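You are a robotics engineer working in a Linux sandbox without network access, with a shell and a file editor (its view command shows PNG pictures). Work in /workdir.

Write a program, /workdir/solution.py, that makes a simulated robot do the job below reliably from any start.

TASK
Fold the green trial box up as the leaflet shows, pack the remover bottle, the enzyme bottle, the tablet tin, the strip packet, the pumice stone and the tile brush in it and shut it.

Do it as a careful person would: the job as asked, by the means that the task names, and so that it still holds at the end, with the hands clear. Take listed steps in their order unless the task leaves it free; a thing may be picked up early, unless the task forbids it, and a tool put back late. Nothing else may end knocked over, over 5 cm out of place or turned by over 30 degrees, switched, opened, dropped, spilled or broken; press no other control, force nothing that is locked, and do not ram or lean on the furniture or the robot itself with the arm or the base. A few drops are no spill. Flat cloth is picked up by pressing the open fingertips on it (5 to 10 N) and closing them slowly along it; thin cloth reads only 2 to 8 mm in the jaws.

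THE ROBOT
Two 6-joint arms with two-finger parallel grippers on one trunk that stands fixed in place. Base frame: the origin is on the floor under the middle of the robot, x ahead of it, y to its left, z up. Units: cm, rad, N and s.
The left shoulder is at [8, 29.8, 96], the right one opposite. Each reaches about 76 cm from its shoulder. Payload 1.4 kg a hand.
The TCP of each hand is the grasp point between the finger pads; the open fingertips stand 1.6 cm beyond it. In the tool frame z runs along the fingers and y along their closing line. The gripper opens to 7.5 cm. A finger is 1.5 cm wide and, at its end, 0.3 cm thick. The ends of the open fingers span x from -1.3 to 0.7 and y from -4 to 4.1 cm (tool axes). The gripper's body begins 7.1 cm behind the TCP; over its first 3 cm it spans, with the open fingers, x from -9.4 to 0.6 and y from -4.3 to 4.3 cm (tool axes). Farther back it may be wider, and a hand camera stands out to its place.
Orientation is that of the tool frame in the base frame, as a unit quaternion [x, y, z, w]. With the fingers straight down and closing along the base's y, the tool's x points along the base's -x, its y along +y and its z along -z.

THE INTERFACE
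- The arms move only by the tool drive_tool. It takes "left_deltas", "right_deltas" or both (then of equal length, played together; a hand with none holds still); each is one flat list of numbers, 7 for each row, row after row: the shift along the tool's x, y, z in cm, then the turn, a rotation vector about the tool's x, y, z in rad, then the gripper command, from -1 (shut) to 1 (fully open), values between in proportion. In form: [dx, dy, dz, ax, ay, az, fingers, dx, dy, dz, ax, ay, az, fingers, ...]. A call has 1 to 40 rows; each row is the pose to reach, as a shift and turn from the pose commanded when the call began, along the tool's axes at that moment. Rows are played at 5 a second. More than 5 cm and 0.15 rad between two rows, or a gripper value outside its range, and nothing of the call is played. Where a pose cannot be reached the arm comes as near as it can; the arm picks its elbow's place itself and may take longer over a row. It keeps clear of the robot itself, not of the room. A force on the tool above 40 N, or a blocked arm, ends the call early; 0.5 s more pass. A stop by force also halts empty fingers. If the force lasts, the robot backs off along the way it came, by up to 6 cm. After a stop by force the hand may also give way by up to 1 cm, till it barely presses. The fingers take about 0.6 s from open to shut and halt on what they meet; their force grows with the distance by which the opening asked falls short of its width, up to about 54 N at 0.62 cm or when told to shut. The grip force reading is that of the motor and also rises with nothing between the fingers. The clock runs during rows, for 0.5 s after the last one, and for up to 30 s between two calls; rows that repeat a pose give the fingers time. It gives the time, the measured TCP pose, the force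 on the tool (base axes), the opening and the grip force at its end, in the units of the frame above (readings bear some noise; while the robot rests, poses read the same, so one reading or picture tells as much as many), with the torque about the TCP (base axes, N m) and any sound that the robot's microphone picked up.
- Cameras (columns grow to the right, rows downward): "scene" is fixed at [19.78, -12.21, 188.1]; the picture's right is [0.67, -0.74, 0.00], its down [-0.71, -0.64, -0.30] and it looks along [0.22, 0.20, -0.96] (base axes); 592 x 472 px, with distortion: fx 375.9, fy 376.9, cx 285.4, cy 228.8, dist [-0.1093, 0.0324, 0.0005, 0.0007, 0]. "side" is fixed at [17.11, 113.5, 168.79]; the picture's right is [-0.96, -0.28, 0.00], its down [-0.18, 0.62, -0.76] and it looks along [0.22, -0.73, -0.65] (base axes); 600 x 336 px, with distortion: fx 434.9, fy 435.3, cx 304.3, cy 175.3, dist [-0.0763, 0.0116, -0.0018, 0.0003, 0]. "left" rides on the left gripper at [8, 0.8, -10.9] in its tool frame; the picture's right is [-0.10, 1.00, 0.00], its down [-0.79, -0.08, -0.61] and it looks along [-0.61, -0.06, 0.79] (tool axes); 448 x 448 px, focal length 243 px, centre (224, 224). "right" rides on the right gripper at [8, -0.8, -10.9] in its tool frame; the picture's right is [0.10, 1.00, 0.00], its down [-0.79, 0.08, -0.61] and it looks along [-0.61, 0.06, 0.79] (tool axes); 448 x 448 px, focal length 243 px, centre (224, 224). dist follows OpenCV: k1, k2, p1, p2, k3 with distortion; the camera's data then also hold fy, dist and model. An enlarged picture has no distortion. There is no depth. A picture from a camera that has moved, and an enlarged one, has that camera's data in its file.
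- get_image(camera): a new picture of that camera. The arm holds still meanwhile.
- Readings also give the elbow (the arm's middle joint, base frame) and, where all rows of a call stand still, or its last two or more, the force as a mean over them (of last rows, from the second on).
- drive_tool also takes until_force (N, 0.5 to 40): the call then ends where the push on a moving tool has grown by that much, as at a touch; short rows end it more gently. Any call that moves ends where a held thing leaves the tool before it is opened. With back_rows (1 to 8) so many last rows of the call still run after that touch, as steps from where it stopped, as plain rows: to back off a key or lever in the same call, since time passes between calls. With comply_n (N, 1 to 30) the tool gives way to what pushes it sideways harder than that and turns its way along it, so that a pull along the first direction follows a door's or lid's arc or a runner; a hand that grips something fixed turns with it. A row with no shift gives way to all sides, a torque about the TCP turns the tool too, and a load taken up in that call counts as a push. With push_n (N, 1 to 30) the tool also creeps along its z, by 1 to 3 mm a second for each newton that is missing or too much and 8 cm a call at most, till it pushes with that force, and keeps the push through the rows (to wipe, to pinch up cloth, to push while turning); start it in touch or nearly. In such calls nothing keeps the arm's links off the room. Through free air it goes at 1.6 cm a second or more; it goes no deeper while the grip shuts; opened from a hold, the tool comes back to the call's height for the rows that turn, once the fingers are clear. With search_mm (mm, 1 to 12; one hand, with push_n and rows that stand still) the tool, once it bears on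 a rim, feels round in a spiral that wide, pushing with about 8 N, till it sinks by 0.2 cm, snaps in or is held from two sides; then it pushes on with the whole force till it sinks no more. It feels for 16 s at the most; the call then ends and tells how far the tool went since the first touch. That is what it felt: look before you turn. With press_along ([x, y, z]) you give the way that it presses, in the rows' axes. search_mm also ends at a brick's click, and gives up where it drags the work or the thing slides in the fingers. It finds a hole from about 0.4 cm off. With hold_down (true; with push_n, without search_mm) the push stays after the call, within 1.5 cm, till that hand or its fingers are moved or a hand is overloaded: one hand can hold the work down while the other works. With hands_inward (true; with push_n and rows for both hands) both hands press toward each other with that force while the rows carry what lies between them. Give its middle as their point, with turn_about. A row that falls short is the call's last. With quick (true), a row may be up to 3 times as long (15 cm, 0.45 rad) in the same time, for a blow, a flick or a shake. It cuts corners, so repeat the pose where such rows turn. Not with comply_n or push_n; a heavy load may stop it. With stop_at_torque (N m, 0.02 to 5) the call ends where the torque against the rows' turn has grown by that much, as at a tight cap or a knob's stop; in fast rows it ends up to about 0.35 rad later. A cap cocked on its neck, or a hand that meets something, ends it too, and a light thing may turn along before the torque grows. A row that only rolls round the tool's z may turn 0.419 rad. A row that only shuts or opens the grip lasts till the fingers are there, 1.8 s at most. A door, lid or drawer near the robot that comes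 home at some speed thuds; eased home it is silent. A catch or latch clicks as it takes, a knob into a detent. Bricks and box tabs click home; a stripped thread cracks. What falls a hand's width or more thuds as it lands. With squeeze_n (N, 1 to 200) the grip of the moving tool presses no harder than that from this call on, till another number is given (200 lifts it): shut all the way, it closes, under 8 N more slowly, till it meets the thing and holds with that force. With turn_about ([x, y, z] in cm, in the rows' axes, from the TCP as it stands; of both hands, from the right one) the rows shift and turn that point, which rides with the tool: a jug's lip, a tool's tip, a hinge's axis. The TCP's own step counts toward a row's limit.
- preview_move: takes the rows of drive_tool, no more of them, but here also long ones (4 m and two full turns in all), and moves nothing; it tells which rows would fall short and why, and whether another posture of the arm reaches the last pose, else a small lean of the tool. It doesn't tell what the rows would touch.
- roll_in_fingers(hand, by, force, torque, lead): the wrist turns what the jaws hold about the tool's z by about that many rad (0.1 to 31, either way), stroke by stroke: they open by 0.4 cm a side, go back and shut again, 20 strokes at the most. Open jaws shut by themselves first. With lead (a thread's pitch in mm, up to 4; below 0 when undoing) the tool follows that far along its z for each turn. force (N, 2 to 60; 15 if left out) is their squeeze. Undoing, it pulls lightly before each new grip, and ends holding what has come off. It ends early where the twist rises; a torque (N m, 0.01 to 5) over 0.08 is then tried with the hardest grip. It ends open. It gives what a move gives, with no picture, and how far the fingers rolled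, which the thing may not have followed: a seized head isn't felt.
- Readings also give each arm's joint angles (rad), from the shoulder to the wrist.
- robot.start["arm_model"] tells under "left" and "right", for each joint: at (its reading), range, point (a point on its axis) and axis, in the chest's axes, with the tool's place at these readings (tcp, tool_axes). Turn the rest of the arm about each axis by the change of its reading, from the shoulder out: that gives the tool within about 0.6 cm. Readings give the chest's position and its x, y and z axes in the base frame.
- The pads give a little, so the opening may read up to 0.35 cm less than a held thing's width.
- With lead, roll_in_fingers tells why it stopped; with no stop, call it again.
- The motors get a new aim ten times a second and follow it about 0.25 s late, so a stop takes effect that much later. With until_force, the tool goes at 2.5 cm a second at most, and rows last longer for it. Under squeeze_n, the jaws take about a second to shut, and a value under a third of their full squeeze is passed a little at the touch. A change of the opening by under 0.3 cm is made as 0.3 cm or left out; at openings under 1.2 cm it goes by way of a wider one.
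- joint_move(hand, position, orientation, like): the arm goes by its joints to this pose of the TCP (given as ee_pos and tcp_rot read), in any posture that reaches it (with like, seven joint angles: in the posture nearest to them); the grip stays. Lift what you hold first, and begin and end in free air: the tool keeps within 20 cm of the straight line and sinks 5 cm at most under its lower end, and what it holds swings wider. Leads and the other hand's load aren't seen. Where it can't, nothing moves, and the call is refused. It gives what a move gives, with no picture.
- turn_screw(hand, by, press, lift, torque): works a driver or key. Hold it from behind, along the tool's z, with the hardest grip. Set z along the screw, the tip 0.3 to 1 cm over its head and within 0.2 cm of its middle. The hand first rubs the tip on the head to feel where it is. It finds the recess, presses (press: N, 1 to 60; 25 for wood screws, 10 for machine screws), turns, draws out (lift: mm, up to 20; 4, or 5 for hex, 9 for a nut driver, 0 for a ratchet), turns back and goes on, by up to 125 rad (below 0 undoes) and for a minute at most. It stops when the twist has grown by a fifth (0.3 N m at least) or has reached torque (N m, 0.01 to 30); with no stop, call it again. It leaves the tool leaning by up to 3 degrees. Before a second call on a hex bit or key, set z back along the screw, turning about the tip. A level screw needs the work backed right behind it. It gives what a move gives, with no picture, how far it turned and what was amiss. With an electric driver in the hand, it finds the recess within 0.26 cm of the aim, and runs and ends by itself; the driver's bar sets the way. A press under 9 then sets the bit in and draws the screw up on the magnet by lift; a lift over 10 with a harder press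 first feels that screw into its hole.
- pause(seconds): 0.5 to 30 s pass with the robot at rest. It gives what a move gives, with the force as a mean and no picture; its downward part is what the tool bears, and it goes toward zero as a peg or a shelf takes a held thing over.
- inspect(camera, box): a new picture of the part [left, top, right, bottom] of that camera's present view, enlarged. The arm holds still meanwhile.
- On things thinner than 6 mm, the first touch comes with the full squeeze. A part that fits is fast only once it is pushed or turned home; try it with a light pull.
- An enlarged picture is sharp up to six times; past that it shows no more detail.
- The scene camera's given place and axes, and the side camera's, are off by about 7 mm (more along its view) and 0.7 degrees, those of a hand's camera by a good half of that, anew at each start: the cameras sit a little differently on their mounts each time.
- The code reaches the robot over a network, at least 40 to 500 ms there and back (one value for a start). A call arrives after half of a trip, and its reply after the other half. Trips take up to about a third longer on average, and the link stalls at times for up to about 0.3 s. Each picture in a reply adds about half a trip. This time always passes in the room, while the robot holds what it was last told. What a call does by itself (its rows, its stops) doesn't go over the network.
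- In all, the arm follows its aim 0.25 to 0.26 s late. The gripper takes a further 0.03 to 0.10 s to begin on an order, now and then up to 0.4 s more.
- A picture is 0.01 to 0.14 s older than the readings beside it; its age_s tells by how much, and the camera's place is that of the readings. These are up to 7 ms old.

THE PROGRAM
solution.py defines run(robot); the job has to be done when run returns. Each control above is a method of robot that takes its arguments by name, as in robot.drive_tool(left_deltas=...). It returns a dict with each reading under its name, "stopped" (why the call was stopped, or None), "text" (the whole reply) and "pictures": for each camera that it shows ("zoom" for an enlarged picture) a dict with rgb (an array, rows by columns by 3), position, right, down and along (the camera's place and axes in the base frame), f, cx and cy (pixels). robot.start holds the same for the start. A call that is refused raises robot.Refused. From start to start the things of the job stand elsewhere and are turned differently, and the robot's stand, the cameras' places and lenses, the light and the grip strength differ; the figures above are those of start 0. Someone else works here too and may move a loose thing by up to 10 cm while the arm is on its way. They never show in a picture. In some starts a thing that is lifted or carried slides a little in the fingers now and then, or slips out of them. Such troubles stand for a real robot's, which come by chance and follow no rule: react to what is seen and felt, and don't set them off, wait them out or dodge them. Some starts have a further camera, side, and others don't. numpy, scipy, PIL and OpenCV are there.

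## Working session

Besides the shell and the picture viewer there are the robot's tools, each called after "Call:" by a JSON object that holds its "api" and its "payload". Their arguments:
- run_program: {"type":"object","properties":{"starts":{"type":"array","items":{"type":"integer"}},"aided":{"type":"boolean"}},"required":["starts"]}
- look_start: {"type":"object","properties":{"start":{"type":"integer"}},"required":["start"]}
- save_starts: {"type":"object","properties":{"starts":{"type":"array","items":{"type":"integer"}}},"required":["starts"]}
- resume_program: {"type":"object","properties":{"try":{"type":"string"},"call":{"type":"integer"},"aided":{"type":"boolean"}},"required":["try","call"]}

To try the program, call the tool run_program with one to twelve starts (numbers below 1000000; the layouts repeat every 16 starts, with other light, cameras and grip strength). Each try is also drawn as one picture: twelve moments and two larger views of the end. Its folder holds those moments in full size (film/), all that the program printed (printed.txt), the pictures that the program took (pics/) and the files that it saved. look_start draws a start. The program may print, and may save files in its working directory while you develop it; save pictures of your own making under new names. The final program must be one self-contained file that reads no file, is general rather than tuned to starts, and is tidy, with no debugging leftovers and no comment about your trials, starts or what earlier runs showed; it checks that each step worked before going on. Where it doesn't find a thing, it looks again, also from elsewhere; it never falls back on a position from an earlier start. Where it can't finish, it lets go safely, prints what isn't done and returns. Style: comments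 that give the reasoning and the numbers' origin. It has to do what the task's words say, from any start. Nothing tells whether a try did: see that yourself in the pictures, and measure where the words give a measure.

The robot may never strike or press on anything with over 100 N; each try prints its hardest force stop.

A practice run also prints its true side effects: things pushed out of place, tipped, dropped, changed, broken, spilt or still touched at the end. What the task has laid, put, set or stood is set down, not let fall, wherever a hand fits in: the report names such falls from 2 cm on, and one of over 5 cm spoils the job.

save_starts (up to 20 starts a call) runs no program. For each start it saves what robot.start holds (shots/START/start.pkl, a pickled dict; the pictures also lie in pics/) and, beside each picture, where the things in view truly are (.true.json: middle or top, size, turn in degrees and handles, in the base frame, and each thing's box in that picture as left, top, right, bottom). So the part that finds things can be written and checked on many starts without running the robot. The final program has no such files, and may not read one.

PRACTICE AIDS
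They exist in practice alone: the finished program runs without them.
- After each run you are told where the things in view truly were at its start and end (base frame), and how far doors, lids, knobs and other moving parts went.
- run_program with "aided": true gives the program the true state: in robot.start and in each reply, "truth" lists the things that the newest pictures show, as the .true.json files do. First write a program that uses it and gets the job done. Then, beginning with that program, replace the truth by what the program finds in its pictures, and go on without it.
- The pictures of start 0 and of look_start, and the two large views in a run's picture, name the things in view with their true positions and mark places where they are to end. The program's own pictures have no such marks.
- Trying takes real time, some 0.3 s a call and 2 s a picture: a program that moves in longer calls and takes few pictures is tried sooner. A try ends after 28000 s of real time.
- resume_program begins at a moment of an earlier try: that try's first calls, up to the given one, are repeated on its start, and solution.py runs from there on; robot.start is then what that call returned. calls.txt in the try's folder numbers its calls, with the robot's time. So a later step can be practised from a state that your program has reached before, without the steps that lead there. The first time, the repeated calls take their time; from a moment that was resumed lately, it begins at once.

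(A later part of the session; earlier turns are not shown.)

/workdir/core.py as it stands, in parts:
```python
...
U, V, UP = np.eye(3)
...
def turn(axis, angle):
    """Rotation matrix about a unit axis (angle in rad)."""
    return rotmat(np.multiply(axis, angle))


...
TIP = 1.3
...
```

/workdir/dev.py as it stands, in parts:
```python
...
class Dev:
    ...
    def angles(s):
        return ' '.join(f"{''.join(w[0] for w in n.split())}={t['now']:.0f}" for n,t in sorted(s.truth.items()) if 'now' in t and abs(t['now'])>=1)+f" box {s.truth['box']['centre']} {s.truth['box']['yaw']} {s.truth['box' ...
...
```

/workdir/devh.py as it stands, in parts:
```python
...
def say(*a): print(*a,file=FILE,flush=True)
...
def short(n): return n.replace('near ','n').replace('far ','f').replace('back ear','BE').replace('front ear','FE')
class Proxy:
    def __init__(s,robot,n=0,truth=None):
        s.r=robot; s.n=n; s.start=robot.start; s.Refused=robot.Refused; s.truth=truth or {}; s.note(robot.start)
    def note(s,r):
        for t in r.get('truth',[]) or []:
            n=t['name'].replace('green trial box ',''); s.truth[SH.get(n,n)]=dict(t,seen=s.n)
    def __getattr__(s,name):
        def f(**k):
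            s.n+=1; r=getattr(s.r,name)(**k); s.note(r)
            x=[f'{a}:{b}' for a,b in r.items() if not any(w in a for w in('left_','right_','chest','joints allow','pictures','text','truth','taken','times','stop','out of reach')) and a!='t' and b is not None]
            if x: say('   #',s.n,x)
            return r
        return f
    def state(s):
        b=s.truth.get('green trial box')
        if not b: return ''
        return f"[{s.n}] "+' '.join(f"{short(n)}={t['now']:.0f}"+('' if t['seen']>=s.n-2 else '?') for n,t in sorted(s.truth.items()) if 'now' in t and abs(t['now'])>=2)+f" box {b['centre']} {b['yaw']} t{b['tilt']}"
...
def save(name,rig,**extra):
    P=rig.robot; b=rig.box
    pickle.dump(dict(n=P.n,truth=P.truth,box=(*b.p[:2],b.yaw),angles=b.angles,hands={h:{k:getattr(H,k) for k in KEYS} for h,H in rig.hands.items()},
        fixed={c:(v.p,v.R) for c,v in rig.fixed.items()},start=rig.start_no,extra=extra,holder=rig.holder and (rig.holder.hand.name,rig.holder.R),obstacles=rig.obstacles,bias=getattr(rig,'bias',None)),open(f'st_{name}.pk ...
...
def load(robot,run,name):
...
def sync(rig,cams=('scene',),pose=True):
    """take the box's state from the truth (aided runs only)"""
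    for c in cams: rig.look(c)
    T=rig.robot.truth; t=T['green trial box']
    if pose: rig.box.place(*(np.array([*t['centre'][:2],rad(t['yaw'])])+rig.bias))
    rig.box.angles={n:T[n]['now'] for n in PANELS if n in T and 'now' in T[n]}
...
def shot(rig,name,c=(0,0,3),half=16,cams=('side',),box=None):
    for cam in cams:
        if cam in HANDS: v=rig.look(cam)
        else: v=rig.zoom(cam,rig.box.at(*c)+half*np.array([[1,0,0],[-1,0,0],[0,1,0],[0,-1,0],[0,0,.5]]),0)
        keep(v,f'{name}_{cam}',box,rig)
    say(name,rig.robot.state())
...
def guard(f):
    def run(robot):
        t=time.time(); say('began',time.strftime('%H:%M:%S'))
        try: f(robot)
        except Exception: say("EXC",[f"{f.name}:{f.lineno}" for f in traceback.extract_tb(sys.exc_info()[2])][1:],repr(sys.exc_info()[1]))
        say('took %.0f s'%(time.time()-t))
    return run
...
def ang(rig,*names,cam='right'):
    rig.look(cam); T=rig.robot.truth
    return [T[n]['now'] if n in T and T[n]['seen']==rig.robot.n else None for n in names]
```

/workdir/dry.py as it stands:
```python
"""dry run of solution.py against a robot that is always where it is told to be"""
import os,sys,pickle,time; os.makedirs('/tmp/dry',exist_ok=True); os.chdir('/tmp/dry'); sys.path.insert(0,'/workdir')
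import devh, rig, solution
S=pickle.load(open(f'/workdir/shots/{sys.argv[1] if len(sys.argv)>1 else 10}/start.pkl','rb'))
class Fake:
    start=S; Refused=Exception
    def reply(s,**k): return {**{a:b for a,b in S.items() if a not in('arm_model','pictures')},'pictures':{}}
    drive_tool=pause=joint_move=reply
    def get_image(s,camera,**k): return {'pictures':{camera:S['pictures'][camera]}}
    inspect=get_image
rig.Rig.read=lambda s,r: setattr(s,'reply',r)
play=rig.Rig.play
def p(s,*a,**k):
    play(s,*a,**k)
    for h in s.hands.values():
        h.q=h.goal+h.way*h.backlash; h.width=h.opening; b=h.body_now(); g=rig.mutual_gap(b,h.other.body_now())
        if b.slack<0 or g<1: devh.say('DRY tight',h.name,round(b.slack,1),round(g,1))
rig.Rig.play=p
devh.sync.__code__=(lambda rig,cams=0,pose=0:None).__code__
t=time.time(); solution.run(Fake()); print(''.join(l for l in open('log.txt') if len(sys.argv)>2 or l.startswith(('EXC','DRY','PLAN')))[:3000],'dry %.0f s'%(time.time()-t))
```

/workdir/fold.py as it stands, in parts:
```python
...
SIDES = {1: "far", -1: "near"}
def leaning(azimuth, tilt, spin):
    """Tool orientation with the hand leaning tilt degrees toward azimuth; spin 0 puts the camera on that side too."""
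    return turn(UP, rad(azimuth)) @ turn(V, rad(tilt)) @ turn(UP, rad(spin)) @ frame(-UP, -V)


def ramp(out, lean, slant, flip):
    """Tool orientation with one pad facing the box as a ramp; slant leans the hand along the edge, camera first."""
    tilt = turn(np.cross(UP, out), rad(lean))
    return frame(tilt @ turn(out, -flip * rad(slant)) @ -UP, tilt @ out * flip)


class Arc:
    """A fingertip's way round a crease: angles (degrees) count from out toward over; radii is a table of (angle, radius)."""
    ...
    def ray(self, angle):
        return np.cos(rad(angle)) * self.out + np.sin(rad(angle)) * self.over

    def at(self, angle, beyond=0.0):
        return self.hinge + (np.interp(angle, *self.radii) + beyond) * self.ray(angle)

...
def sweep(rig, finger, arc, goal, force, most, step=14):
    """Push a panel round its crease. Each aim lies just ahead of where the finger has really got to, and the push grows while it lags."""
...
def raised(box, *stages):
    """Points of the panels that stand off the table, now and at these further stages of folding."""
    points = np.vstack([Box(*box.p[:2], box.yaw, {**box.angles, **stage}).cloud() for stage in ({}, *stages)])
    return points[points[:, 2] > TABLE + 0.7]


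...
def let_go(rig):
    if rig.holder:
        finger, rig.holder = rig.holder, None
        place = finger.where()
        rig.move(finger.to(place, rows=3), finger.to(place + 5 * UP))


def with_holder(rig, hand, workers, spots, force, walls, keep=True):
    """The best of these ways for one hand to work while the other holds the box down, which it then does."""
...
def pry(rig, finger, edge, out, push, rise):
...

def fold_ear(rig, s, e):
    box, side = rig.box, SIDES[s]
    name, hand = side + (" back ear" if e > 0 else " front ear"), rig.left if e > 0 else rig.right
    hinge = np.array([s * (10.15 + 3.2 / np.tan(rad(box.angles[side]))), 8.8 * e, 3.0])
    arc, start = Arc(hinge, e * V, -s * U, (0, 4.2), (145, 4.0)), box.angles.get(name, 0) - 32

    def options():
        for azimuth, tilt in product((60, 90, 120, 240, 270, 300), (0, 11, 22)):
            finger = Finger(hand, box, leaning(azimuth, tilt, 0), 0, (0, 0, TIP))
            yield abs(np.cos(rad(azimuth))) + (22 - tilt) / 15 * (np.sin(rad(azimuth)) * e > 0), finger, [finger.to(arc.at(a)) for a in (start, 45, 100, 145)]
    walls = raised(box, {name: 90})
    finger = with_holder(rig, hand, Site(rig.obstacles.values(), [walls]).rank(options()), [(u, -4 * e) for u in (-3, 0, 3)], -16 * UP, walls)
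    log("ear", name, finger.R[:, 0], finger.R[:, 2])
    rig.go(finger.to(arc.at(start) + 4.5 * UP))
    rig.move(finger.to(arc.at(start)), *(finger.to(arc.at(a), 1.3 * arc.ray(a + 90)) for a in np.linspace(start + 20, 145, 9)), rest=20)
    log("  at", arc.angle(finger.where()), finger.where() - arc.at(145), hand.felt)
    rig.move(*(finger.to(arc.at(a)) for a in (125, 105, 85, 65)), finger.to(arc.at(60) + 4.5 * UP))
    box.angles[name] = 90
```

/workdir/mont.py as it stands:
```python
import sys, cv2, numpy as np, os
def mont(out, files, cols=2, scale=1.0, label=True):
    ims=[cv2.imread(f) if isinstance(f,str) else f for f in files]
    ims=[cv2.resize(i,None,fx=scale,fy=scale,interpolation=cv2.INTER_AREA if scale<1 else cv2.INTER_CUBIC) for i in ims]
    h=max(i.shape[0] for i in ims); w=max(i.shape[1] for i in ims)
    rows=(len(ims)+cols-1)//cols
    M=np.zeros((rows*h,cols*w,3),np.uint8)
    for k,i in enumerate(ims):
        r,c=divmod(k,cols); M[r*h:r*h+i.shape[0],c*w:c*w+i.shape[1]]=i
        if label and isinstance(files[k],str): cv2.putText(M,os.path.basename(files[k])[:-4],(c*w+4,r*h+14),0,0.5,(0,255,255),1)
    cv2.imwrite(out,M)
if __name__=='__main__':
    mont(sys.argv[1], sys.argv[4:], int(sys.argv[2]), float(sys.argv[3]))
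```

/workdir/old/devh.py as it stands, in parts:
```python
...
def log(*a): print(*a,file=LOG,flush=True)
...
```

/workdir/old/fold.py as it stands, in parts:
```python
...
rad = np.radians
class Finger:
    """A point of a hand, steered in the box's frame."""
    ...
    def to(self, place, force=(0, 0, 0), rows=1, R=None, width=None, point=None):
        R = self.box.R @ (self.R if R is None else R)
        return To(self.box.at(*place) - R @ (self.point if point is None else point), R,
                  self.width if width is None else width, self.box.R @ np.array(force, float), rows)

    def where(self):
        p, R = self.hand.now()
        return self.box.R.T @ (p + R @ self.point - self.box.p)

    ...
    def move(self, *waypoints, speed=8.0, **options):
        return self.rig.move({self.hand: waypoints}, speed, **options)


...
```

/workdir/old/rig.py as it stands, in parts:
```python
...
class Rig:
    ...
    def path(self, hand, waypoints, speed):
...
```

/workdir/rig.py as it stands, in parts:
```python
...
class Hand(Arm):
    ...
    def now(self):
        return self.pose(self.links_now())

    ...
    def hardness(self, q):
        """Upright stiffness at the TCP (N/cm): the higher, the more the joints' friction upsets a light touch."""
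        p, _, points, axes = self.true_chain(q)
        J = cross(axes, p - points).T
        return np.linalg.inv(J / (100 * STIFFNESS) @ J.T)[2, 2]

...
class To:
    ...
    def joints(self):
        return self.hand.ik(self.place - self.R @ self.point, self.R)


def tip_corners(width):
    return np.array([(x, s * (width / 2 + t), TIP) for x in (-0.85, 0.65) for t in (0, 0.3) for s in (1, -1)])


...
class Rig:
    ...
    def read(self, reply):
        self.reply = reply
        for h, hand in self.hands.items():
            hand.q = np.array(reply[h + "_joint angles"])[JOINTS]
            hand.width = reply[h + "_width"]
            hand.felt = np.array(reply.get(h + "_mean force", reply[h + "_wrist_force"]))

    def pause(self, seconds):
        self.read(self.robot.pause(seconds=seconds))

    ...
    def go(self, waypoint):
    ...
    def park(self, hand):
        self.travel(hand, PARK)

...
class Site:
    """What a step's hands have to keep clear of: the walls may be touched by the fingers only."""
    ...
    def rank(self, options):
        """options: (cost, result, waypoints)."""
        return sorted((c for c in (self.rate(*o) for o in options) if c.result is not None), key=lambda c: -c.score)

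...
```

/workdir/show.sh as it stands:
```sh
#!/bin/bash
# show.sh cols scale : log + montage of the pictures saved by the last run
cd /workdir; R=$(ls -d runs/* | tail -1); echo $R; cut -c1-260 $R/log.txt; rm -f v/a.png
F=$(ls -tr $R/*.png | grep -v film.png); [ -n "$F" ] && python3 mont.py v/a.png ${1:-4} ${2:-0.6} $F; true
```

```bash
cd /workdir && python3 - <<'E'
s=open('fold.py').read()
a=s.index('def fold_ear')
s=s[:a]+'''def overhang(R, direction, height):
    """How far the shut fingers stand out from their tip's middle in a level direction, up to this height above the tip."""
    edges = np.array([(x, y, -1) for x in (-1, 0) for y in (-0.27, 0.27)]) @ R.T
    return ((tip_corners(0) - TIP * UP) @ R.T @ direction).max() + height * max(0, (edges @ direction / np.maximum(edges[:, 2], 0.1)).max())


def fold_ear(rig, s, e):
    box, side = rig.box, SIDES[s]
    name, hand = side + (" back ear" if e > 0 else " front ear"), rig.left if e > 0 else rig.right
    hinge = np.array([s * (10.15 + 3.5 / np.tan(rad(box.angles[side]))), 8.8 * e, 3.3])
    arc, start = Arc(hinge, e * V, -s * U, (0, 4.2)), box.angles.get(name, 0) - 20

    def place(finger, angle):
        ahead = arc.ray(angle + 90)
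        return arc.at(angle) - overhang(finger.R, ahead, 1.7) * ahead

    def options():
        for azimuth, tilt, spin in product(range(0, 360, 45), (8, 20, 32), range(-90, 91, 30)):
            finger = Finger(hand, box, leaning(azimuth, tilt, spin), 0, (0, 0, TIP))
            cost = sum(overhang(finger.R, arc.ray(a + 90), 1.7) for a in (0, 50, 100, 155, 155))
            if cost < 9:
                yield cost, finger, [finger.to(place(finger, a)) for a in (start, 45, 100, 155)]
    walls = raised(box, {name: 90})
    finger = with_holder(rig, hand, Site(rig.obstacles.values(), [walls]).rank(options()), [(0, -14 * e), (-4, -14 * e)], -14 * UP, walls)
    log("ear", name, finger.R[:, 0], finger.R[:, 2])
    rig.go(finger.to(place(finger, start) + 4 * UP))
    rig.move(finger.to(place(finger, start)), *(finger.to(place(finger, a), 1.3 * arc.ray(a + 90)) for a in np.linspace(start + 20, 155, 9)), rest=20)
    log("  at", finger.where() - place(finger, 155), hand.felt)
    rig.move(*(finger.to(place(finger, a)) for a in (135, 115, 95, 75)), finger.to(place(finger, 70) + 4 * UP))
    box.angles[name] = 90
'''
open('fold.py','w').write(s)
E
python3 dry.py 10 all | grep -v '^\['
```

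```text
began 08:43:55
PLAN left 57 -4.5 2.3
   travel left [-0.8   0.1   1.6   1.3   1.57  0.  ] vias 0 short 0.0
   travel right [0.43 0.48 1.92 0.56 1.62 0.26] vias 2 short 0.0
  hold right [ -4. -14.   0.] [-0.   0.   0.2] [0. 0. 0.]
ear far back ear [-0.47 -0.87 -0.17] [ 0.34 -0.   -0.94]
   travel left [0.33 0.6  1.67 0.51 1.72 1.48] vias 0 short 0.0
  at [-0.   -0.01 -0.  ] [0. 0. 0.]
ear near back ear [-0.96 -0.26 -0.07] [ 0.1  -0.1  -0.99]
   travel left [0.8  0.11 2.33 0.51 1.57 1.19] vias 0 short 0.0
  at [-0.01 -0.01  0.  ] [0. 0. 0.]
PLAN right 27 -10.1 -0.2
   travel left [0.53 0.37 2.08 0.63 1.73 1.44] vias 0 short 0.0
  hold left [-4. 14.  0.] [-0.   -0.01  0.2 ] [0. 0. 0.]
ear far front ear [-0.42  0.87 -0.26] [ 0.53 -0.   -0.85]
   travel right [0.34 0.67 1.64 0.27 1.67 1.19] vias 2 short 0.0
  at [ 0.  0. -0.] [0. 0. 0.]
ear near front ear [ 0.  1. -0.] [-0.34  0.   -0.94]
   travel right [0.44 0.38 2.06 1.03 1.48 1.83] vias 2 short 0.0
  at [-0. -0. -0.] [0. 0. 0.]
ears [130] far=80? near=86? nBE=-10? nFE=-10? box [39.5, -0.9, 74.1] 9.0 t0
CHECKPOINT ears 130
took 2 s
 dry 2 s
```

Call:
{"api": "resume_program", "payload": {"try": "038_start10", "call": 106, "aided": true}}

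```text
start 10: the program ran to its end; ended at 357 s after 25 calls; force stops 0; side effects: trial box back is still touched; picture: runs/039_start10/film.png
truly, at the start (base frame, cm): green trial box middle [35.3, -3.2, 74.1], turned -3.0 degrees; remover bottle middle [20.6, -25.1, 75.1], turned 98.0 degrees; green trial box inside top [35.3, -3.0, 74.3], turned -3.0 degrees; enzyme bottle middle [29.5, -32.4, 75.1], turned 48.0 degrees; tablet tin middle [58.4, -28.1, 75.1], turned 80.0 degrees; strip packet middle [35.9, 50.6, 75.0], turned 174.0 degrees; pumice stone middle [30.2, 43.3, 75.1], turned 57.0 degrees; tile brush middle [49.2, 33.8, 75.1], turned 117.0 degrees; green trial box front wall middle [34.6, -15.0, 74.1], turned to -0.0 degrees (shut 90.0, open 0.0); green trial box wall top middle [34.4, -18.0, 74.1], turned to -0.0 degrees (shut 90.0, open 0.0); green trial box left front ear middle [21.8, -14.1, 74.1], turned to -0.0 degrees (shut 90.0, open 0.0); green trial box inner wall middle [34.3, -20.9, 74.1], turned to -0.0 degrees (shut 90.0, open 0.0); green trial box left side middle [22.5, -2.4, 74.1], turned to 0.0 degrees (shut 90.0, open 0.0); green trial box right front ear middle [47.4, -15.6, 74.1], turned to -0.0 degrees (shut 90.0, open 0.0); green trial box right side middle [48.1, -3.9, 74.1], turned to 0.0 degrees (shut 90.0, open 0.0); green trial box back wall middle [36.0, 8.6, 74.1], turned to -0.0 degrees (shut 90.0, open 0.0)
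truly, at the end (base frame, cm): green trial box middle [39.5, -0.9, 74.2], turned 9.0 degrees; remover bottle middle [20.6, -25.1, 75.1], turned 98.0 degrees; green trial box inside top [39.5, -0.8, 74.3], turned 9.0 degrees; enzyme bottle middle [29.5, -32.4, 75.1], turned 48.0 degrees; tablet tin middle [58.4, -28.1, 75.1], turned 80.0 degrees; strip packet middle [35.9, 50.6, 75.0], turned 174.0 degrees; pumice stone middle [30.2, 43.3, 75.1], turned 57.0 degrees; tile brush middle [49.2, 33.8, 75.1], turned 117.0 degrees; green trial box back wall middle [37.8, 10.8, 74.1], turned to -0.1 degrees (shut 90.0, open 0.0); green trial box left back ear middle [27.6, 9.1, 76.8], turned to -0.5 degrees (shut 90.0, open 0.0); green trial box left front ear middle [31.1, -14.1, 76.8], turned to 0.6 degrees (shut 90.0, open 0.0); green trial box lid middle [36.1, 21.9, 74.2], turned to 0.5 degrees (shut 90.0, open 0.0); green trial box front wall middle [41.3, -12.6, 74.2], turned to 0.0 degrees (shut 90.0, open 0.0); green trial box wall top middle [41.8, -15.6, 74.2], turned to 1.1 degrees (shut 90.0, open 0.0); green trial box left lid wing middle [24.4, 20.5, 74.2], turned to 0.2 degrees (shut 90.0, open 0.0); green trial box inner wall middle [42.2, -18.5, 74.3], turned to 1.3 degrees (shut 90.0, open 0.0)
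truly, parts that move: green trial box front wall turns from 90 (shut) to 0 (open) degrees: -0 at the start, -0.1 to 0.2 on the way, 0 at the end; green trial box wall top turns from 90 (shut) to 0 (open) degrees: -0 at the start, -0 to 1.1 on the way, 1.1 at the end; green trial box left front ear turns from 90 (shut) to 0 (open) degrees: -0 at the start, -24.5 to 1 on the way, 0.6 at the end; green trial box inner wall turns from 90 (shut) to 0 (open) degrees: -0 at the start, -0 to 1.3 on the way, 1.3 at the end; green trial box left side turns from 90 (shut) to 0 (open) degrees: 0 at the start, 0 to 145.1 on the way, 109.7 at the end; green trial box right front ear turns from 90 (shut) to 0 (open) degrees: -0 at the start, -1 to 159.1 on the way, 91.4 at the end; green trial box right side turns from 90 (shut) to 0 (open) degrees: 0 at the start, 0 to 80.1 on the way, 70.8 at the end; green trial box back wall turns from 90 (shut) to 0 (open) degrees: -0 at the start, -0.1 to 0.2 on the way, -0.1 at the end
```

```bash
cd /workdir; ./show.sh 4 1
```

```text
runs/039_start10
began 08:46:16
PLAN left 57 -4.5 2.3
   travel left [-0.8   0.1   1.6   1.3   1.57  0.  ] vias 0 short 0.0
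   travel right [0.43 0.48 1.92 0.56 1.62 0.26] vias 2 short 0.0
  hold right [ -4. -14.   0.] [-0.43 -0.16 -0.18] [-0.09  0.19 15.33]
ear far back ear [-0.47 -0.87 -0.17] [ 0.34 -0.   -0.94]
   travel left [0.33 0.6  1.67 0.51 1.72 1.48] vias 0 short 0.0
  at [ 0.83 -0.28  0.37] [-1.98  1.57  0.35]
[113] far=70 fBE=90 near=86? nBE=-10? nFE=-10 box [39.5, -0.9, 74.2] 9.0 t0
ear near back ear [-0.96 -0.26 -0.07] [ 0.1  -0.1  -0.99]
   travel left [0.8  0.11 2.33 0.51 1.57 1.19] vias 0 short 0.0
  at [-1.22  0.66 -0.11] [-1.63  1.82  1.39]
[117] far=70? fBE=90? near=86 nFE=-10 box [39.5, -0.9, 74.2] 9.0 t0
PLAN right 27 -10.1 -0.2
   travel left [0.53 0.37 2.08 0.63 1.73 1.44] vias 0 short 0.0
  hold left [-4. 14.  0.] [-0.36  0.16  0.  ] [-0.19 -1.06 17.7 ]
ear far front ear [-0.42  0.87 -0.26] [ 0.53 -0.   -0.85]
   travel right [0.34 0.67 1.64 0.27 1.67 1.19] vias 2 short 0.0
  at [0.79 0.29 0.46] [-1.9  -1.55  0.66]
[124] far=71 fBE=90 fFE=91 near=86? nFE=-10? box [39.5, -0.9, 74.2] 9.0 t0
ear near front ear [ 0.  1. -0.] [-0.34  0.   -0.94]
   travel right [0.44 0.38 2.06 1.03 1.48 1.83] vias 2 short 0.0
  at [-1.51 -0.37  0.35] [ 1.16 -0.38  0.34]
[128] far=71? fBE=90 fFE=91? near=110 box [39.5, -0.9, 74.2] 9.0 t0
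ears [131] far=71? fBE=90? fFE=91? near=110? box [39.5, -0.9, 74.2] 9.0 t0
CHECKPOINT ears 131
took 242 s
```

View /workdir/v/a.png

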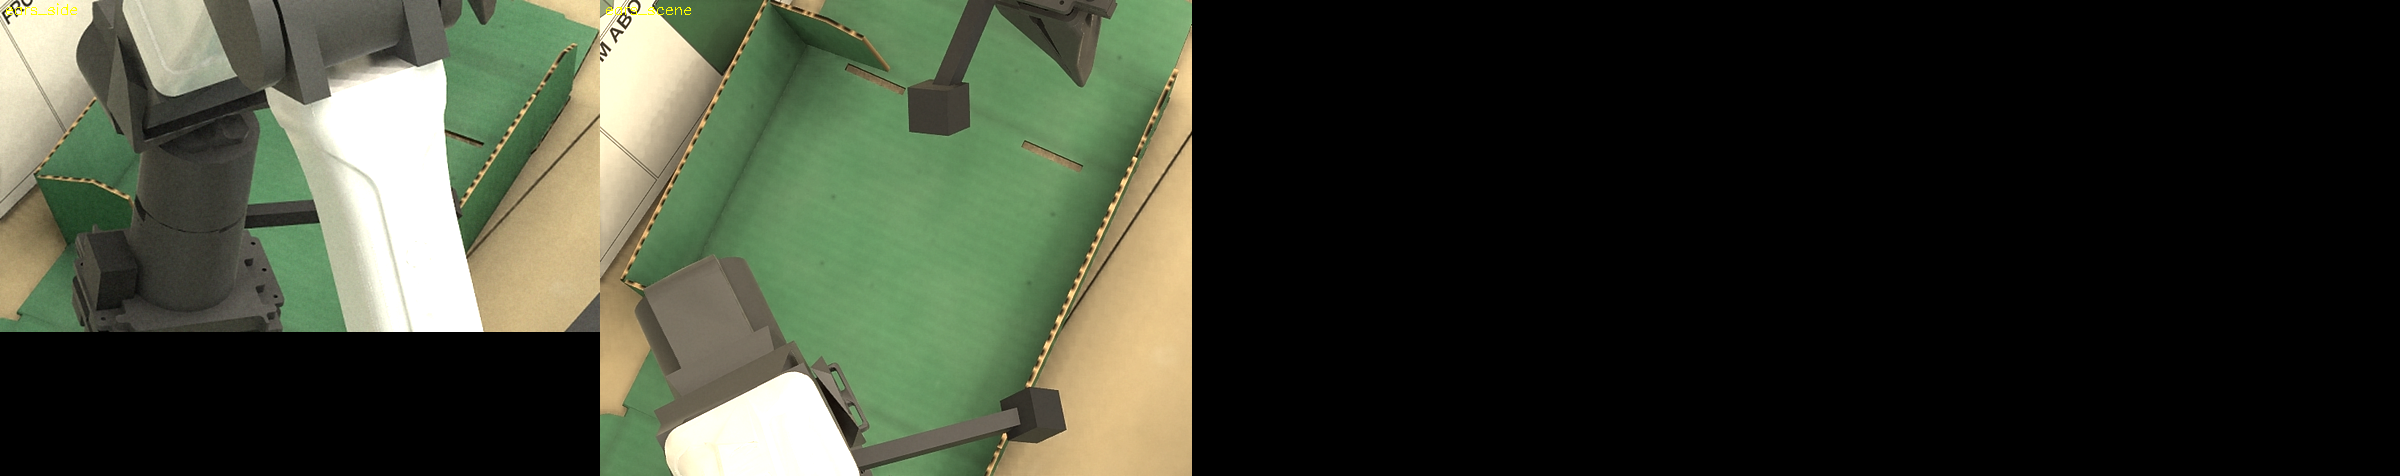

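```bash
cd /workdir && python3 - <<'E'
s=open('devh.py').read()
s=s.replace("s.n+=1; r=getattr(s.r,name)(**k); s.note(r)","s.n+=1; t=time.time(); r=getattr(s.r,name)(**k); s.note(r)\n            c=TIMES.setdefault(name,[0,0,0]); c[0]+=1; c[1]+=time.time()-t; c[2]+=r['t']-TIMES.get('t',r['t']); TIMES['t']=r['t']")
s=s.replace("class Proxy:","TIMES={}\nclass Proxy:")
s=s.replace("say('took %.0f s'%(time.time()-t))","say('took %.0f s'%(time.time()-t),'calls,real,robot:',{k:np.round(v).tolist() for k,v in TIMES.items()})")
open('devh.py','w').write(s)
E
cat > solution.py <<'E'
import sys; sys.path.insert(0,'/workdir')
from devh import *
from fold import *
@guard
def run(robot):
    rig=load(robot,'039_start10','ears')
    f=Finger(rig.right,rig.box,leaning(225,20,45),0,(0,0,TIP))
    arc=Arc(np.array([-10.15,-4,0.1]),-U,UP,(0,4.0))
    def A(): return ang(rig,'near')
    rig.go(f.to(arc.at(150)+5*UP)); rig.move(f.to(arc.at(150)))
    for goal,rest in ((95,2),(95,2),(95,25),(80,2),(80,2)):
        rig.move(*[f.to(arc.at(a)) for a in np.linspace(135,goal,4)],rest=rest); a=A()
        rig.move(*[f.to(arc.at(a)) for a in np.linspace(goal+10,145,4)],rest=1); say('out',goal,rest,a,A())
    rig.move(f.to(arc.at(140)+5*UP),f.to(arc.at(40)+5*UP),f.to(arc.at(40)))
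    for goal,rest in ((105,2),(105,2),(105,2),(105,25)):
        rig.move(*[f.to(arc.at(a)) for a in np.linspace(55,goal,4)],rest=rest); a=A()
        rig.move(*[f.to(arc.at(a)) for a in np.linspace(goal-10,45,4)],rest=1); say('in',goal,rest,a,A())
E
python3 dry.py 10
```

```text
DRY tight left 6.5 0.4
DRY tight right 6.5 0.4
DRY tight left 6.5 0.2
DRY tight right 3.7 0.2
EXC ['run:12', 'A:9', 'ang:95', 'look:332', 'f:22'] KeyError('t')
 dry 0 s
```

Call:
{"api": "resume_program", "payload": {"try": "039_start10", "call": 131, "aided": true}}

```text
start 10: the program ran to its end; ended at 368 s after 4 calls; force stops 0; side effects: trial box back is still touched; picture: runs/040_start10/film.png
truly, at the start (base frame, cm): green trial box middle [35.3, -3.2, 74.1], turned -3.0 degrees; remover bottle middle [20.6, -25.1, 75.1], turned 98.0 degrees; green trial box inside top [35.3, -3.0, 74.3], turned -3.0 degrees; enzyme bottle middle [29.5, -32.4, 75.1], turned 48.0 degrees; tablet tin middle [58.4, -28.1, 75.1], turned 80.0 degrees; strip packet middle [35.9, 50.6, 75.0], turned 174.0 degrees; pumice stone middle [30.2, 43.3, 75.1], turned 57.0 degrees; tile brush middle [49.2, 33.8, 75.1], turned 117.0 degrees; green trial box front wall middle [34.6, -15.0, 74.1], turned to -0.0 degrees (shut 90.0, open 0.0); green trial box wall top middle [34.4, -18.0, 74.1], turned to -0.0 degrees (shut 90.0, open 0.0); green trial box left front ear middle [21.8, -14.1, 74.1], turned to -0.0 degrees (shut 90.0, open 0.0); green trial box inner wall middle [34.3, -20.9, 74.1], turned to -0.0 degrees (shut 90.0, open 0.0); green trial box left side middle [22.5, -2.4, 74.1], turned to 0.0 degrees (shut 90.0, open 0.0); green trial box right front ear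 middle [47.4, -15.6, 74.1], turned to -0.0 degrees (shut 90.0, open 0.0); green trial box right side middle [48.1, -3.9, 74.1], turned to 0.0 degrees (shut 90.0, open 0.0); green trial box back wall middle [36.0, 8.6, 74.1], turned to -0.0 degrees (shut 90.0, open 0.0)
truly, at the end (base frame, cm): green trial box middle [39.5, -0.9, 74.2], turned 9.0 degrees; remover bottle middle [20.6, -25.1, 75.1], turned 98.0 degrees; green trial box inside top [39.5, -0.8, 74.3], turned 9.0 degrees; enzyme bottle middle [29.5, -32.4, 75.1], turned 48.0 degrees; tablet tin middle [58.4, -28.1, 75.1], turned 80.0 degrees; strip packet middle [35.9, 50.6, 75.0], turned 174.0 degrees; pumice stone middle [30.2, 43.3, 75.1], turned 57.0 degrees; tile brush middle [49.2, 33.8, 75.1], turned 117.0 degrees; green trial box left side middle [29.3, -2.5, 76.8], turned to 86.0 degrees (shut 90.0, open 0.0); green trial box back wall middle [37.8, 10.8, 74.1], turned to -0.1 degrees (shut 90.0, open 0.0); green trial box left back ear middle [27.5, 9.1, 76.8], turned to -0.5 degrees (shut 90.0, open 0.0); green trial box left front ear middle [31.1, -14.1, 76.8], turned to 0.6 degrees (shut 90.0, open 0.0); green trial box lid middle [36.1, 21.9, 74.2], turned to 0.5 degrees (shut 90.0, open 0.0); green trial box left lid wing middle [24.4, 20.5, 74.2], turned to 0.2 degrees (shut 90.0, open 0.0); green trial box right back ear middle [46.4, 9.0, 77.6], turned to 89.7 degrees (shut 90.0, open 0.0); green trial box front wall middle [41.3, -12.6, 74.2], turned to 0.0 degrees (shut 90.0, open 0.0)
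truly, parts that move: green trial box front wall turns from 90 (shut) to 0 (open) degrees: -0 at the start, -0.1 to 0.2 on the way, 0 at the end; green trial box wall top turns from 90 (shut) to 0 (open) degrees: -0 at the start, -0 to 1.1 on the way, 1.1 at the end; green trial box left front ear turns from 90 (shut) to 0 (open) degrees: -0 at the start, -10.5 to 1 on the way, 0.6 at the end; green trial box inner wall turns from 90 (shut) to 0 (open) degrees: -0 at the start, -0 to 1.3 on the way, 1.3 at the end; green trial box left side turns from 90 (shut) to 0 (open) degrees: 0 at the start, 0 to 122.1 on the way, 86 at the end; green trial box right front ear turns from 90 (shut) to 0 (open) degrees: -0 at the start, -1 to 159.1 on the way, 91.4 at the end; green trial box right side turns from 90 (shut) to 0 (open) degrees: 0 at the start, 0 to 79.9 on the way, 70.8 at the end; green trial box back wall turns from 90 (shut) to 0 (open) degrees: -0 at the start, -0.1 to 0.1 on the way, -0.1 at the end
```

```bash
cd /workdir; ./show.sh 4 1
```

```text
runs/040_start10
began 08:57:06
   travel right [ 0.8   0.29  2.14  0.35  1.52 -0.92] vias 2 short 0.0
EXC ['run:12', 'A:9', 'ang:95', 'look:332', 'f:22'] KeyError('t')
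took 34 s calls,real,robot: {'drive_tool': [3.0, 32.0, 4.0], 't': 368.0, 'get_image': [1.0, 1.0, 0.0]}
```

```bash
cd /workdir && python3 - <<'E'
s=open('devh.py').read()
s=s.replace("c[2]+=r['t']-TIMES.get('t',r['t']); TIMES['t']=r['t']","now=r.get('t',TIMES.get('t',0)); c[2]+=now-TIMES.get('t',now); TIMES['t']=now")
open('devh.py','w').write(s)
s=open('solution.py').read()
s=s.replace("    rig.go(f.to(arc.at(150)+5*UP)); rig.move(f.to(arc.at(150)))","    say(A()); rig.pause(3); say(A()); rig.go(f.to(arc.at(150)+5*UP)); say(A()); rig.move(f.to(arc.at(150))); say(A())")
s=s.replace("((95,2),(95,2),(95,25),(80,2),(80,2))","((110,2),(80,2),(80,2))").replace("((105,2),(105,2),(105,2),(105,25))","((105,2),(105,2),(105,20))").replace("[-10.15,-4,0.1]","[-10.15,-6,0.1]")
open('solution.py','w').write(s)
E
python3 dry.py 10
```

```text
 dry 0 s
```

Call:
{"api": "resume_program", "payload": {"try": "039_start10", "call": 131, "aided": true}}

```text
start 10: the program ran to its end; ended at 401 s after 33 calls; force stops 0; side effects: trial box back is still touched; picture: runs/041_start10/film.png
truly, at the start (base frame, cm): green trial box middle [35.3, -3.2, 74.1], turned -3.0 degrees; remover bottle middle [20.6, -25.1, 75.1], turned 98.0 degrees; green trial box inside top [35.3, -3.0, 74.3], turned -3.0 degrees; enzyme bottle middle [29.5, -32.4, 75.1], turned 48.0 degrees; tablet tin middle [58.4, -28.1, 75.1], turned 80.0 degrees; strip packet middle [35.9, 50.6, 75.0], turned 174.0 degrees; pumice stone middle [30.2, 43.3, 75.1], turned 57.0 degrees; tile brush middle [49.2, 33.8, 75.1], turned 117.0 degrees; green trial box front wall middle [34.6, -15.0, 74.1], turned to -0.0 degrees (shut 90.0, open 0.0); green trial box wall top middle [34.4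, -18.0, 74.1], turned to -0.0 degrees (shut 90.0, open 0.0); green trial box left front ear middle [21.8, -14.1, 74.1], turned to -0.0 degrees (shut 90.0, open 0.0); green trial box inner wall middle [34.3, -20.9, 74.1], turned to -0.0 degrees (shut 90.0, open 0.0); green trial box left side middle [22.5, -2.4, 74.1], turned to 0.0 degrees (shut 90.0, open 0.0); green trial box right front ear middle [47.4, -15.6, 74.1], turned to -0.0 degrees (shut 90.0, open 0.0); green trial box right side middle [48.1, -3.9, 74.1], turned to 0.0 degrees (shut 90.0, open 0.0); green trial box back wall middle [36.0, 8.6, 74.1], turned to -0.0 degrees (shut 90.0, open 0.0)
truly, at the end (base frame, cm): green trial box middle [39.6, -0.9, 74.2], turned 9.0 degrees; remover bottle middle [20.6, -25.1, 75.1], turned 98.0 degrees; green trial box inside top [39.5, -0.8, 74.3], turned 9.0 degrees; enzyme bottle middle [29.5, -32.4, 75.1], turned 48.0 degrees; tablet tin middle [58.4, -28.1, 75.1], turned 80.0 degrees; strip packet middle [35.9, 50.6, 75.0], turned 174.0 degrees; pumice stone middle [30.2, 43.3, 75.1], turned 57.0 degrees; tile brush middle [49.2, 33.8, 75.1], turned 117.0 degrees; green trial box back wall middle [37.8, 10.8, 74.1], turned to -0.1 degrees (shut 90.0, open 0.0); green trial box left front ear middle [31.1, -14.1, 76.8], turned to 0.6 degrees (shut 90.0, open 0.0); green trial box left back ear middle [27.6, 9.2, 76.8], turned to -0.4 degrees (shut 90.0, open 0.0); green trial box left side middle [29.3, -2.5, 76.8], turned to 86.4 degrees (shut 90.0, open 0.0); green trial box lid middle [36.1, 21.9, 74.2], turned to 0.5 degrees (shut 90.0, open 0.0); green trial box left lid wing middle [24.4, 20.5, 74.2], turned to 0.2 degrees (shut 90.0, open 0.0);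 green trial box right back ear middle [46.4, 9.1, 77.6], turned to 89.7 degrees (shut 90.0, open 0.0); green trial box front wall middle [41.3, -12.6, 74.2], turned to 0.0 degrees (shut 90.0, open 0.0)
truly, parts that move: green trial box front wall turns from 90 (shut) to 0 (open) degrees: -0 at the start, -0 to -0 on the way, 0 at the end; green trial box wall top turns from 90 (shut) to 0 (open) degrees: -0 at the start, -0 to 1.1 on the way, 1.1 at the end; green trial box left front ear turns from 90 (shut) to 0 (open) degrees: -0 at the start, -0 to 0.6 on the way, 0.6 at the end; green trial box inner wall turns from 90 (shut) to 0 (open) degrees: -0 at the start, -0 to 1.3 on the way, 1.3 at the end; green trial box left side turns from 90 (shut) to 0 (open) degrees: 0 at the start, 0 to 98.5 on the way, 86.4 at the end; green trial box right front ear turns from 90 (shut) to 0 (open) degrees: -0 at the start, -0 to -0 on the way, -0 at the end; green trial box right side turns from 90 (shut) to 0 (open) degrees: 0 at the start, 0 to 0 on the way, 0 at the end; green trial box back wall turns from 90 (shut) to 0 (open) degrees: -0 at the start, -0.1 to -0 on the way, -0.1 at the end
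```

```bash
cd /workdir; ./show.sh 4 1
```

```text
runs/041_start10
began 08:59:28
[None]
[None]
   travel right [ 0.75  0.25  2.19  0.34  1.5  -0.97] vias 2 short 0.0
[86.4]
[86.4]
out 110 2 [86.4] [86.4]
out 80 2 [77.6] [77.6]
out 80 2 [75.1] [75.1]
in 105 2 [98.4] [86.4]
in 105 2 [98.5] [86.4]
in 105 20 [98.4] [86.4]
took 132 s calls,real,robot: {'get_image': [16.0, 18.0, 0.0], 't': 401.0, 'pause': [1.0, 7.0, 360.0], 'drive_tool': [16.0, 107.0, 41.0]}
```

```bash
cd /workdir
python3 - <<'E'
s=open('fold.py').read()
a=s.index('def overhang')
s=s[:a]+'''def pad_side(R, out):
    """Which finger (the sign of the tool's y) lies toward out."""
    return np.sign(R[:, 1] @ out)


def overhang(R, side, direction, height):
    """How far a finger stands out from its pad's end in a level direction, up to this height above it."""
    edges = np.array([(x, side * y, -1) for x in (-1, 0) for y in (0, 0.27)]) @ R.T
    corners = np.array([(x, side * y, 0) for x in (-0.75, 0.75) for y in (0, 0.3)]) @ R.T
    return (corners @ direction).max() + height * max(0, (edges @ direction / np.maximum(edges[:, 2], 0.1)).max())


def fold_ear(rig, s, e):
    box, side, out = rig.box, SIDES[s], s * U
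    name, hand = side + (" back ear" if e > 0 else " front ear"), rig.left if e > 0 else rig.right
    hinge = np.array([s * (10.15 + 1.8 / np.tan(rad(box.angles[side]))), 8.8 * e, 1.8])
    arc, start = Arc(hinge, e * V, -out, (0, 4.2), (60, 4.2), (100, 3.8)), box.angles.get(name, 0) - 25

    def place(finger, angle):
        ahead = arc.ray(angle + 90)
        return arc.at(angle) - overhang(finger.R, pad_side(finger.R, out), ahead, 3.2) * ahead

    def options():
        for lean, slant, flip, twist in product((0, 8), (0, 15, 30), (1, -1), (-20, 0, 20)):
            R = turn(UP, rad(twist)) @ ramp(out, lean, slant, flip)
            finger = Finger(hand, box, R, 7.5, (-0.1, 3.75 * pad_side(R, out), TIP))
            cost = sum(overhang(R, pad_side(R, out), arc.ray(a + 90), 3.2) for a in (0, 0, 0, 25, 50, 100, 155))
            yield cost / 2, finger, [finger.to(place(finger, a)) for a in (start, 45, 100, 155)]
    walls = raised(box, {name: 90})
    finger = with_holder(rig, hand, Site(rig.obstacles.values(), [walls]).rank(options()), [(0, -14 * e), (-4, -14 * e)], -12 * UP, walls)
    log("ear", name, finger.R[:, 0], finger.R[:, 2])
    rig.go(finger.to(place(finger, start) + 5 * UP))
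    rig.move(finger.to(place(finger, start)), *(finger.to(place(finger, a), arc.ray(a + 90)) for a in np.linspace(start + 20, 155, 10)), rest=12)
    log("  at", finger.where() - place(finger, 155), hand.felt)
    rig.move(*(finger.to(place(finger, a)) for a in (135, 115, 95, 75)), finger.to(place(finger, 70) + 5.5 * UP))
    box.angles[name] = 90


def raise_end(rig, e):
    """Front wall (e = -1) or back wall (e = 1), by the blank's outer edge."""
    box, out = rig.box, e * V
    name, hand, length, bite = ("back", rig.left, 26.97, 3.0) if e > 0 else ("front", rig.right, 10.87, 1.2)

    def options():
        for u, slant, flip, lean in product((0, -2.5, 2.5), (0, 15, 30), (1, -1), (18, 12)):
            finger, hinge = Finger(hand, box, ramp(out, lean, slant, flip), 7.5), 9.15 * out + u * U
            arc = Arc(hinge, out, UP, (0, length - 0.2), (30, length - 0.55 * bite), (65, length - bite), (90, length - 1.2 * bite))
            q = finger.to(hinge + length * out).joints()
            if q is not None:
                yield hand.hardness(q) / 3 + (18 - lean) / 6, (finger, arc), \\
                    [finger.to(arc.at(0, 1.3)), finger.to(arc.at(0), -8 * out), *(finger.to(arc.at(a)) for a in (30, 60, 97))]
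    walls = raised(box, {name: 45}, {name: 90})
    finger, arc = with_holder(rig, hand, Site(rig.obstacles.values(), [raised(box)]).rank(options()),
                              [(u, -4 * e) for u in (-3, 0, 3)], 4 * out - 18 * UP, walls, keep=False)
    log("end", name, arc.hinge, finger.R[:, 0], finger.R[:, 2])
    pry(rig, finger, arc.hinge + length * out, out, 8, 0.27 * length)
    log("  pried", LOOK[0](name))
    rig.move(finger.to(arc.at(0), -2 * UP, 4), finger.to(arc.at(0), -4 * out - 2 * UP, 2),
             *(finger.to(arc.at(a), -push * out + UP, 3) for a, push in ((6, 4), (14, 4), (25, 3.5))))
    force = 22 / length
    sweep(rig, finger, arc, 100, lambda a: force * (arc.ray(a + 90) - np.interp(a, (25, 55), (1, 0)) * arc.ray(a)), 2, step=18)
    log("  up", LOOK[0](name))
    rig.pause(4)
    rig.move(*(finger.to(arc.at(a)) for a in (85, 70, 55, 42)), finger.to(arc.at(42, bite + 2.5)))
    box.angles[name] = 52


LOOK = [lambda name: None]


def roll_over(rig):
    box, hand = rig.box, rig.right
    arc = Arc(-9.15 * V, -V, UP, (0, 9.6))
    course = [(*arc.at(a)[1:], 3, 20, 2.3 * arc.ray(a + 90)) for a in (60, 75, 90)]
    course += [(-7.2, 9.2, 5, 15, (0, 3.5, -2)), (-5.6, 7.8, 6, 8, (0, 2, -3.5)), (-5.0, 5.8, 6, 0, (0, 0, -4.5)),
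               (-5.3, 4.0, 5.6, 0, (0, -1, -5)), (-6.0, 2.8, 4.2, 0, (0, 0, -4)), (-7.2, 2.2, 2.4, 0, (0, 0, -3)), (-8.8, 2.0, 0, 0, (0, 0, -2))]

    def way(u, slant, flip):
        finger = Finger(hand, box, ramp(-V, 0, slant, flip))
        start = box.angles["front"] - 18
        return [finger.to((u, v, z), force, 3, ramp(-V, lean, slant, flip), width, (-0.1, pad_side(finger.R, V) * width / 2, TIP))
                for v, z, width, lean, force in [(*arc.at(start, 3)[1:], 3, 20, (0, 0, 0)), (*arc.at(start)[1:], 3, 20, (0, 0, 0))] + course]

    def options():
        for u, slant, flip in product((0, -2), (0, 12, 24), (1, -1)):
            waypoints = way(u, slant, flip)
            yield abs(u) / 4 + slant / 24, waypoints, waypoints[1::2]
    walls = raised(box, {"front": 90}, {"front": 90, "top": 90})
    waypoints = with_holder(rig, hand, Site(rig.obstacles.values()).rank(options()), [(u, 4) for u in (-3, 0, 3)], -16 * UP, walls)
    rig.go(waypoints[0])
    for w in waypoints[1:]:
        rig.move(w, squeeze_n=20)
        log("  roll", hand.now()[0] + hand.now()[1] @ w.point - w.place, hand.width, hand.felt, LOOK[0]("roll"))
    finger = Finger(hand, box, box.R.T @ waypoints[-1].R, 3.0, (0, 0, TIP))
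    place = finger.where()
    rig.move(finger.to(place, rows=4), finger.to(place + 7 * UP), squeeze_n=200)
    box.angles.update(front=90, top=90, inner=90)
'''
open('fold.py','w').write(s)
E
cat > solution.py <<'E'
import sys; sys.path.insert(0,'/workdir')
from devh import *
from fold import *
@guard
def run(robot):
    rig=load(robot,'039_start10','ears'); A=rig.box.angles
    A.update({'near':86,'near front ear':0,'near back ear':0})
    def look(name):
        rig.look('left' if name=='back' else 'right'); rig.look('scene'); return rig.robot.state()
    LOOK[0]=look
    for s,e in ((-1,-1),(-1,1)):
        fold_ear(rig,s,e); say(look('back' if e>0 else ''))
    raise_end(rig,-1); say(look('')); save('front',rig)
    roll_over(rig); shot(rig,'rolled',cams=('side','scene','right')); save('rolled',rig)
    raise_end(rig,1); let_go(rig); rig.park(rig.right); rig.park(rig.left); sync(rig); shot(rig,'back',half=22,c=(0,8,8),cams=('side','scene'))
    save('back',rig)
E
python3 dry.py 10 all | grep -v 'sweep\|  roll\|^\['| cut -c1-150
```

```text
began 09:04:29
ear near front ear [0. 1. 0.] [ 0.  0. -1.]
   travel right [0.43 0.23 2.21 0.68 1.57 1.83] vias 0 short 0.0
  at [-0. -0. -0.] [0. 0. 0.]
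PLAN left 20 -2.6 1.5
   travel right [0.4  0.47 1.93 0.64 1.72 1.01] vias 0 short 0.0
  hold right [ -4. -14.   0.] [0.  0.  0.2] [0. 0. 0.]
ear near back ear [ 0.    0.87 -0.5 ] [ 0.   -0.5  -0.87]
   travel left [ 0.63  0.07  2.46  0.18  1.19 -0.74] vias 2 short 0.0
  at [-0.01 -0.    0.  ] [0. 0. 0.]
PLAN right 18 -4.6 0.5
   travel left [0.61 0.51 1.92 0.28 1.55 0.83] vias 2 short 0.0
  hold left [0. 4. 0.] [-0.01 -0.01  0.2 ] [0. 0. 0.]
end front [-2.5  -9.15 -0.  ] [-1.  0. -0.] [ 0.    0.31 -0.95]
   travel right [0.19 0.6  1.78 0.74 1.26 0.03] vias 0 short 0.0
  down [-0.  -0.8  0. ] level -0.2
  pried [153] far=71? fBE=90? fFE=91? near=110? box [39.5, -0.9, 74.2] 9.0 t0
  up [160] far=71? fBE=90? fFE=91? near=110? box [39.5, -0.9, 74.2] 9.0 t0
CHECKPOINT front 164
PLAN right 6 -4.4 0.6
   travel left [ 0.61  0.41  2.18 -0.09  1.54  0.83] vias 0 short 0.0
  hold left [0. 4. 0.] [-0.01 -0.01  0.2 ] [0. 0. 0.]
   travel right [ 0.08  0.7   1.55  0.91  1.23 -0.09] vias 2 short 0.0
rolled [205] far=71? fBE=90? fFE=91? near=110? box [39.5, -0.9, 74.2] 9.0 t0
CHECKPOINT rolled 205
PLAN left 17 -4.9 0.8
   travel left [-0.8   0.1   1.6   1.3   1.57  0.  ] vias 2 short 0.0
   travel right [ 0.71  0.5   1. dry 2 s
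```

Call:
{"api": "resume_program", "payload": {"try": "039_start10", "call": 131, "aided": true}}

```text
start 10: the program ran to its end; ended at 548 s after 100 calls; force stops 0; side effects: none; picture: runs/042_start10/film.png
truly, at the start (base frame, cm): green trial box middle [35.3, -3.2, 74.1], turned -3.0 degrees; remover bottle middle [20.6, -25.1, 75.1], turned 98.0 degrees; green trial box inside top [35.3, -3.0, 74.3], turned -3.0 degrees; enzyme bottle middle [29.5, -32.4, 75.1], turned 48.0 degrees; tablet tin middle [58.4, -28.1, 75.1], turned 80.0 degrees; strip packet middle [35.9, 50.6, 75.0], turned 174.0 degrees; pumice stone middle [30.2, 43.3, 75.1], turned 57.0 degrees; tile brush middle [49.2, 33.8, 75.1], turned 117.0 degrees; green trial box front wall middle [34.6, -15.0, 74.1], turned to -0.0 degrees (shut 90.0, open 0.0); green trial box wall top middle [34.4, -18.0, 74.1], turned to -0.0 degrees (shut 90.0, open 0.0); green trial box left front ear middle [21.8, -14.1, 74.1], turned to -0.0 degrees (shut 90.0, open 0.0); green trial box inner wall middle [34.3, -20.9, 74.1], turned to -0.0 degrees (shut 90.0, open 0.0); green trial box left side middle [22.5, -2.4, 74.1], turned to 0.0 degrees (shut 90.0, open 0.0); green trial box right front ear middle [47.4, -15.6, 74.1], turned to -0.0 degrees (shut 90.0, open 0.0); green trial box right side middle [48.1, -3.9, 74.1], turned to 0.0 degrees (shut 90.0, open 0.0); green trial box back wall middle [36.0, 8.6, 74.1], turned to -0.0 degrees (shut 90.0, open 0.0)
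truly, at the end (base frame, cm): green trial box middle [39.6, -0.9, 74.1], turned 8.0 degrees; remover bottle middle [20.6, -25.1, 75.1], turned 98.0 degrees; green trial box inside top [39.6, -0.8, 74.3], turned 8.0 degrees; enzyme bottle middle [29.5, -32.4, 75.1], turned 48.0 degrees; tablet tin middle [58.4, -28.1, 75.1], turned 80.0 degrees; strip packet middle [35.9, 50.6, 75.0], turned 174.0 degrees; pumice stone middle [30.2, 43.3, 75.1], turned 57.0 degrees; tile brush middle [49.2, 33.8, 75.1], turned 117.0 degrees; green trial box lid flap middle [34.9, 30.6, 82.9], turned to 1.3 degrees (shut 90.0, open 0.0); green trial box left lid wing middle [24.6, 19.6, 78.2], turned to 0.1 degrees (shut 90.0, open 0.0); green trial box lid middle [36.3, 21.0, 78.0], turned to 25.9 degrees (shut 90.0, open 0.0); green trial box right lid wing middle [47.9, 23.1, 78.2], turned to 0.9 degrees (shut 90.0, open 0.0); green trial box inner wall middle [42.2, -18.5, 74.6], turned to -1.5 degrees (shut 90.0, open 0.0)
truly, parts that move: green trial box front wall turns from 90 (shut) to 0 (open) degrees: -0 at the start, -0.4 to 13.4 on the way, 2.6 at the end; green trial box wall top turns from 90 (shut) to 0 (open) degrees: -0 at the start, -0 to 13.2 on the way, 3.1 at the end; green trial box left front ear turns from 90 (shut) to 0 (open) degrees: -0 at the start, -0 to 151.6 on the way, 84.1 at the end; green trial box inner wall turns from 90 (shut) to 0 (open) degrees: -0 at the start, -1.6 to 12.2 on the way, -1.5 at the end; green trial box left side turns from 90 (shut) to 0 (open) degrees: 0 at the start, 0 to 86.4 on the way, 80 at the end; green trial box right front ear turns from 90 (shut) to 0 (open) degrees: -0 at the start, -0 to 91.3 on the way, 91.2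 at the end; green trial box right side turns from 90 (shut) to 0 (open) degrees: 0 at the start, 0 to 70.9 on the way, 70.9 at the end; green trial box back wall turns from 90 (shut) to 0 (open) degrees: -0 at the start, -0.1 to 0.5 on the way, 0.5 at the end
```

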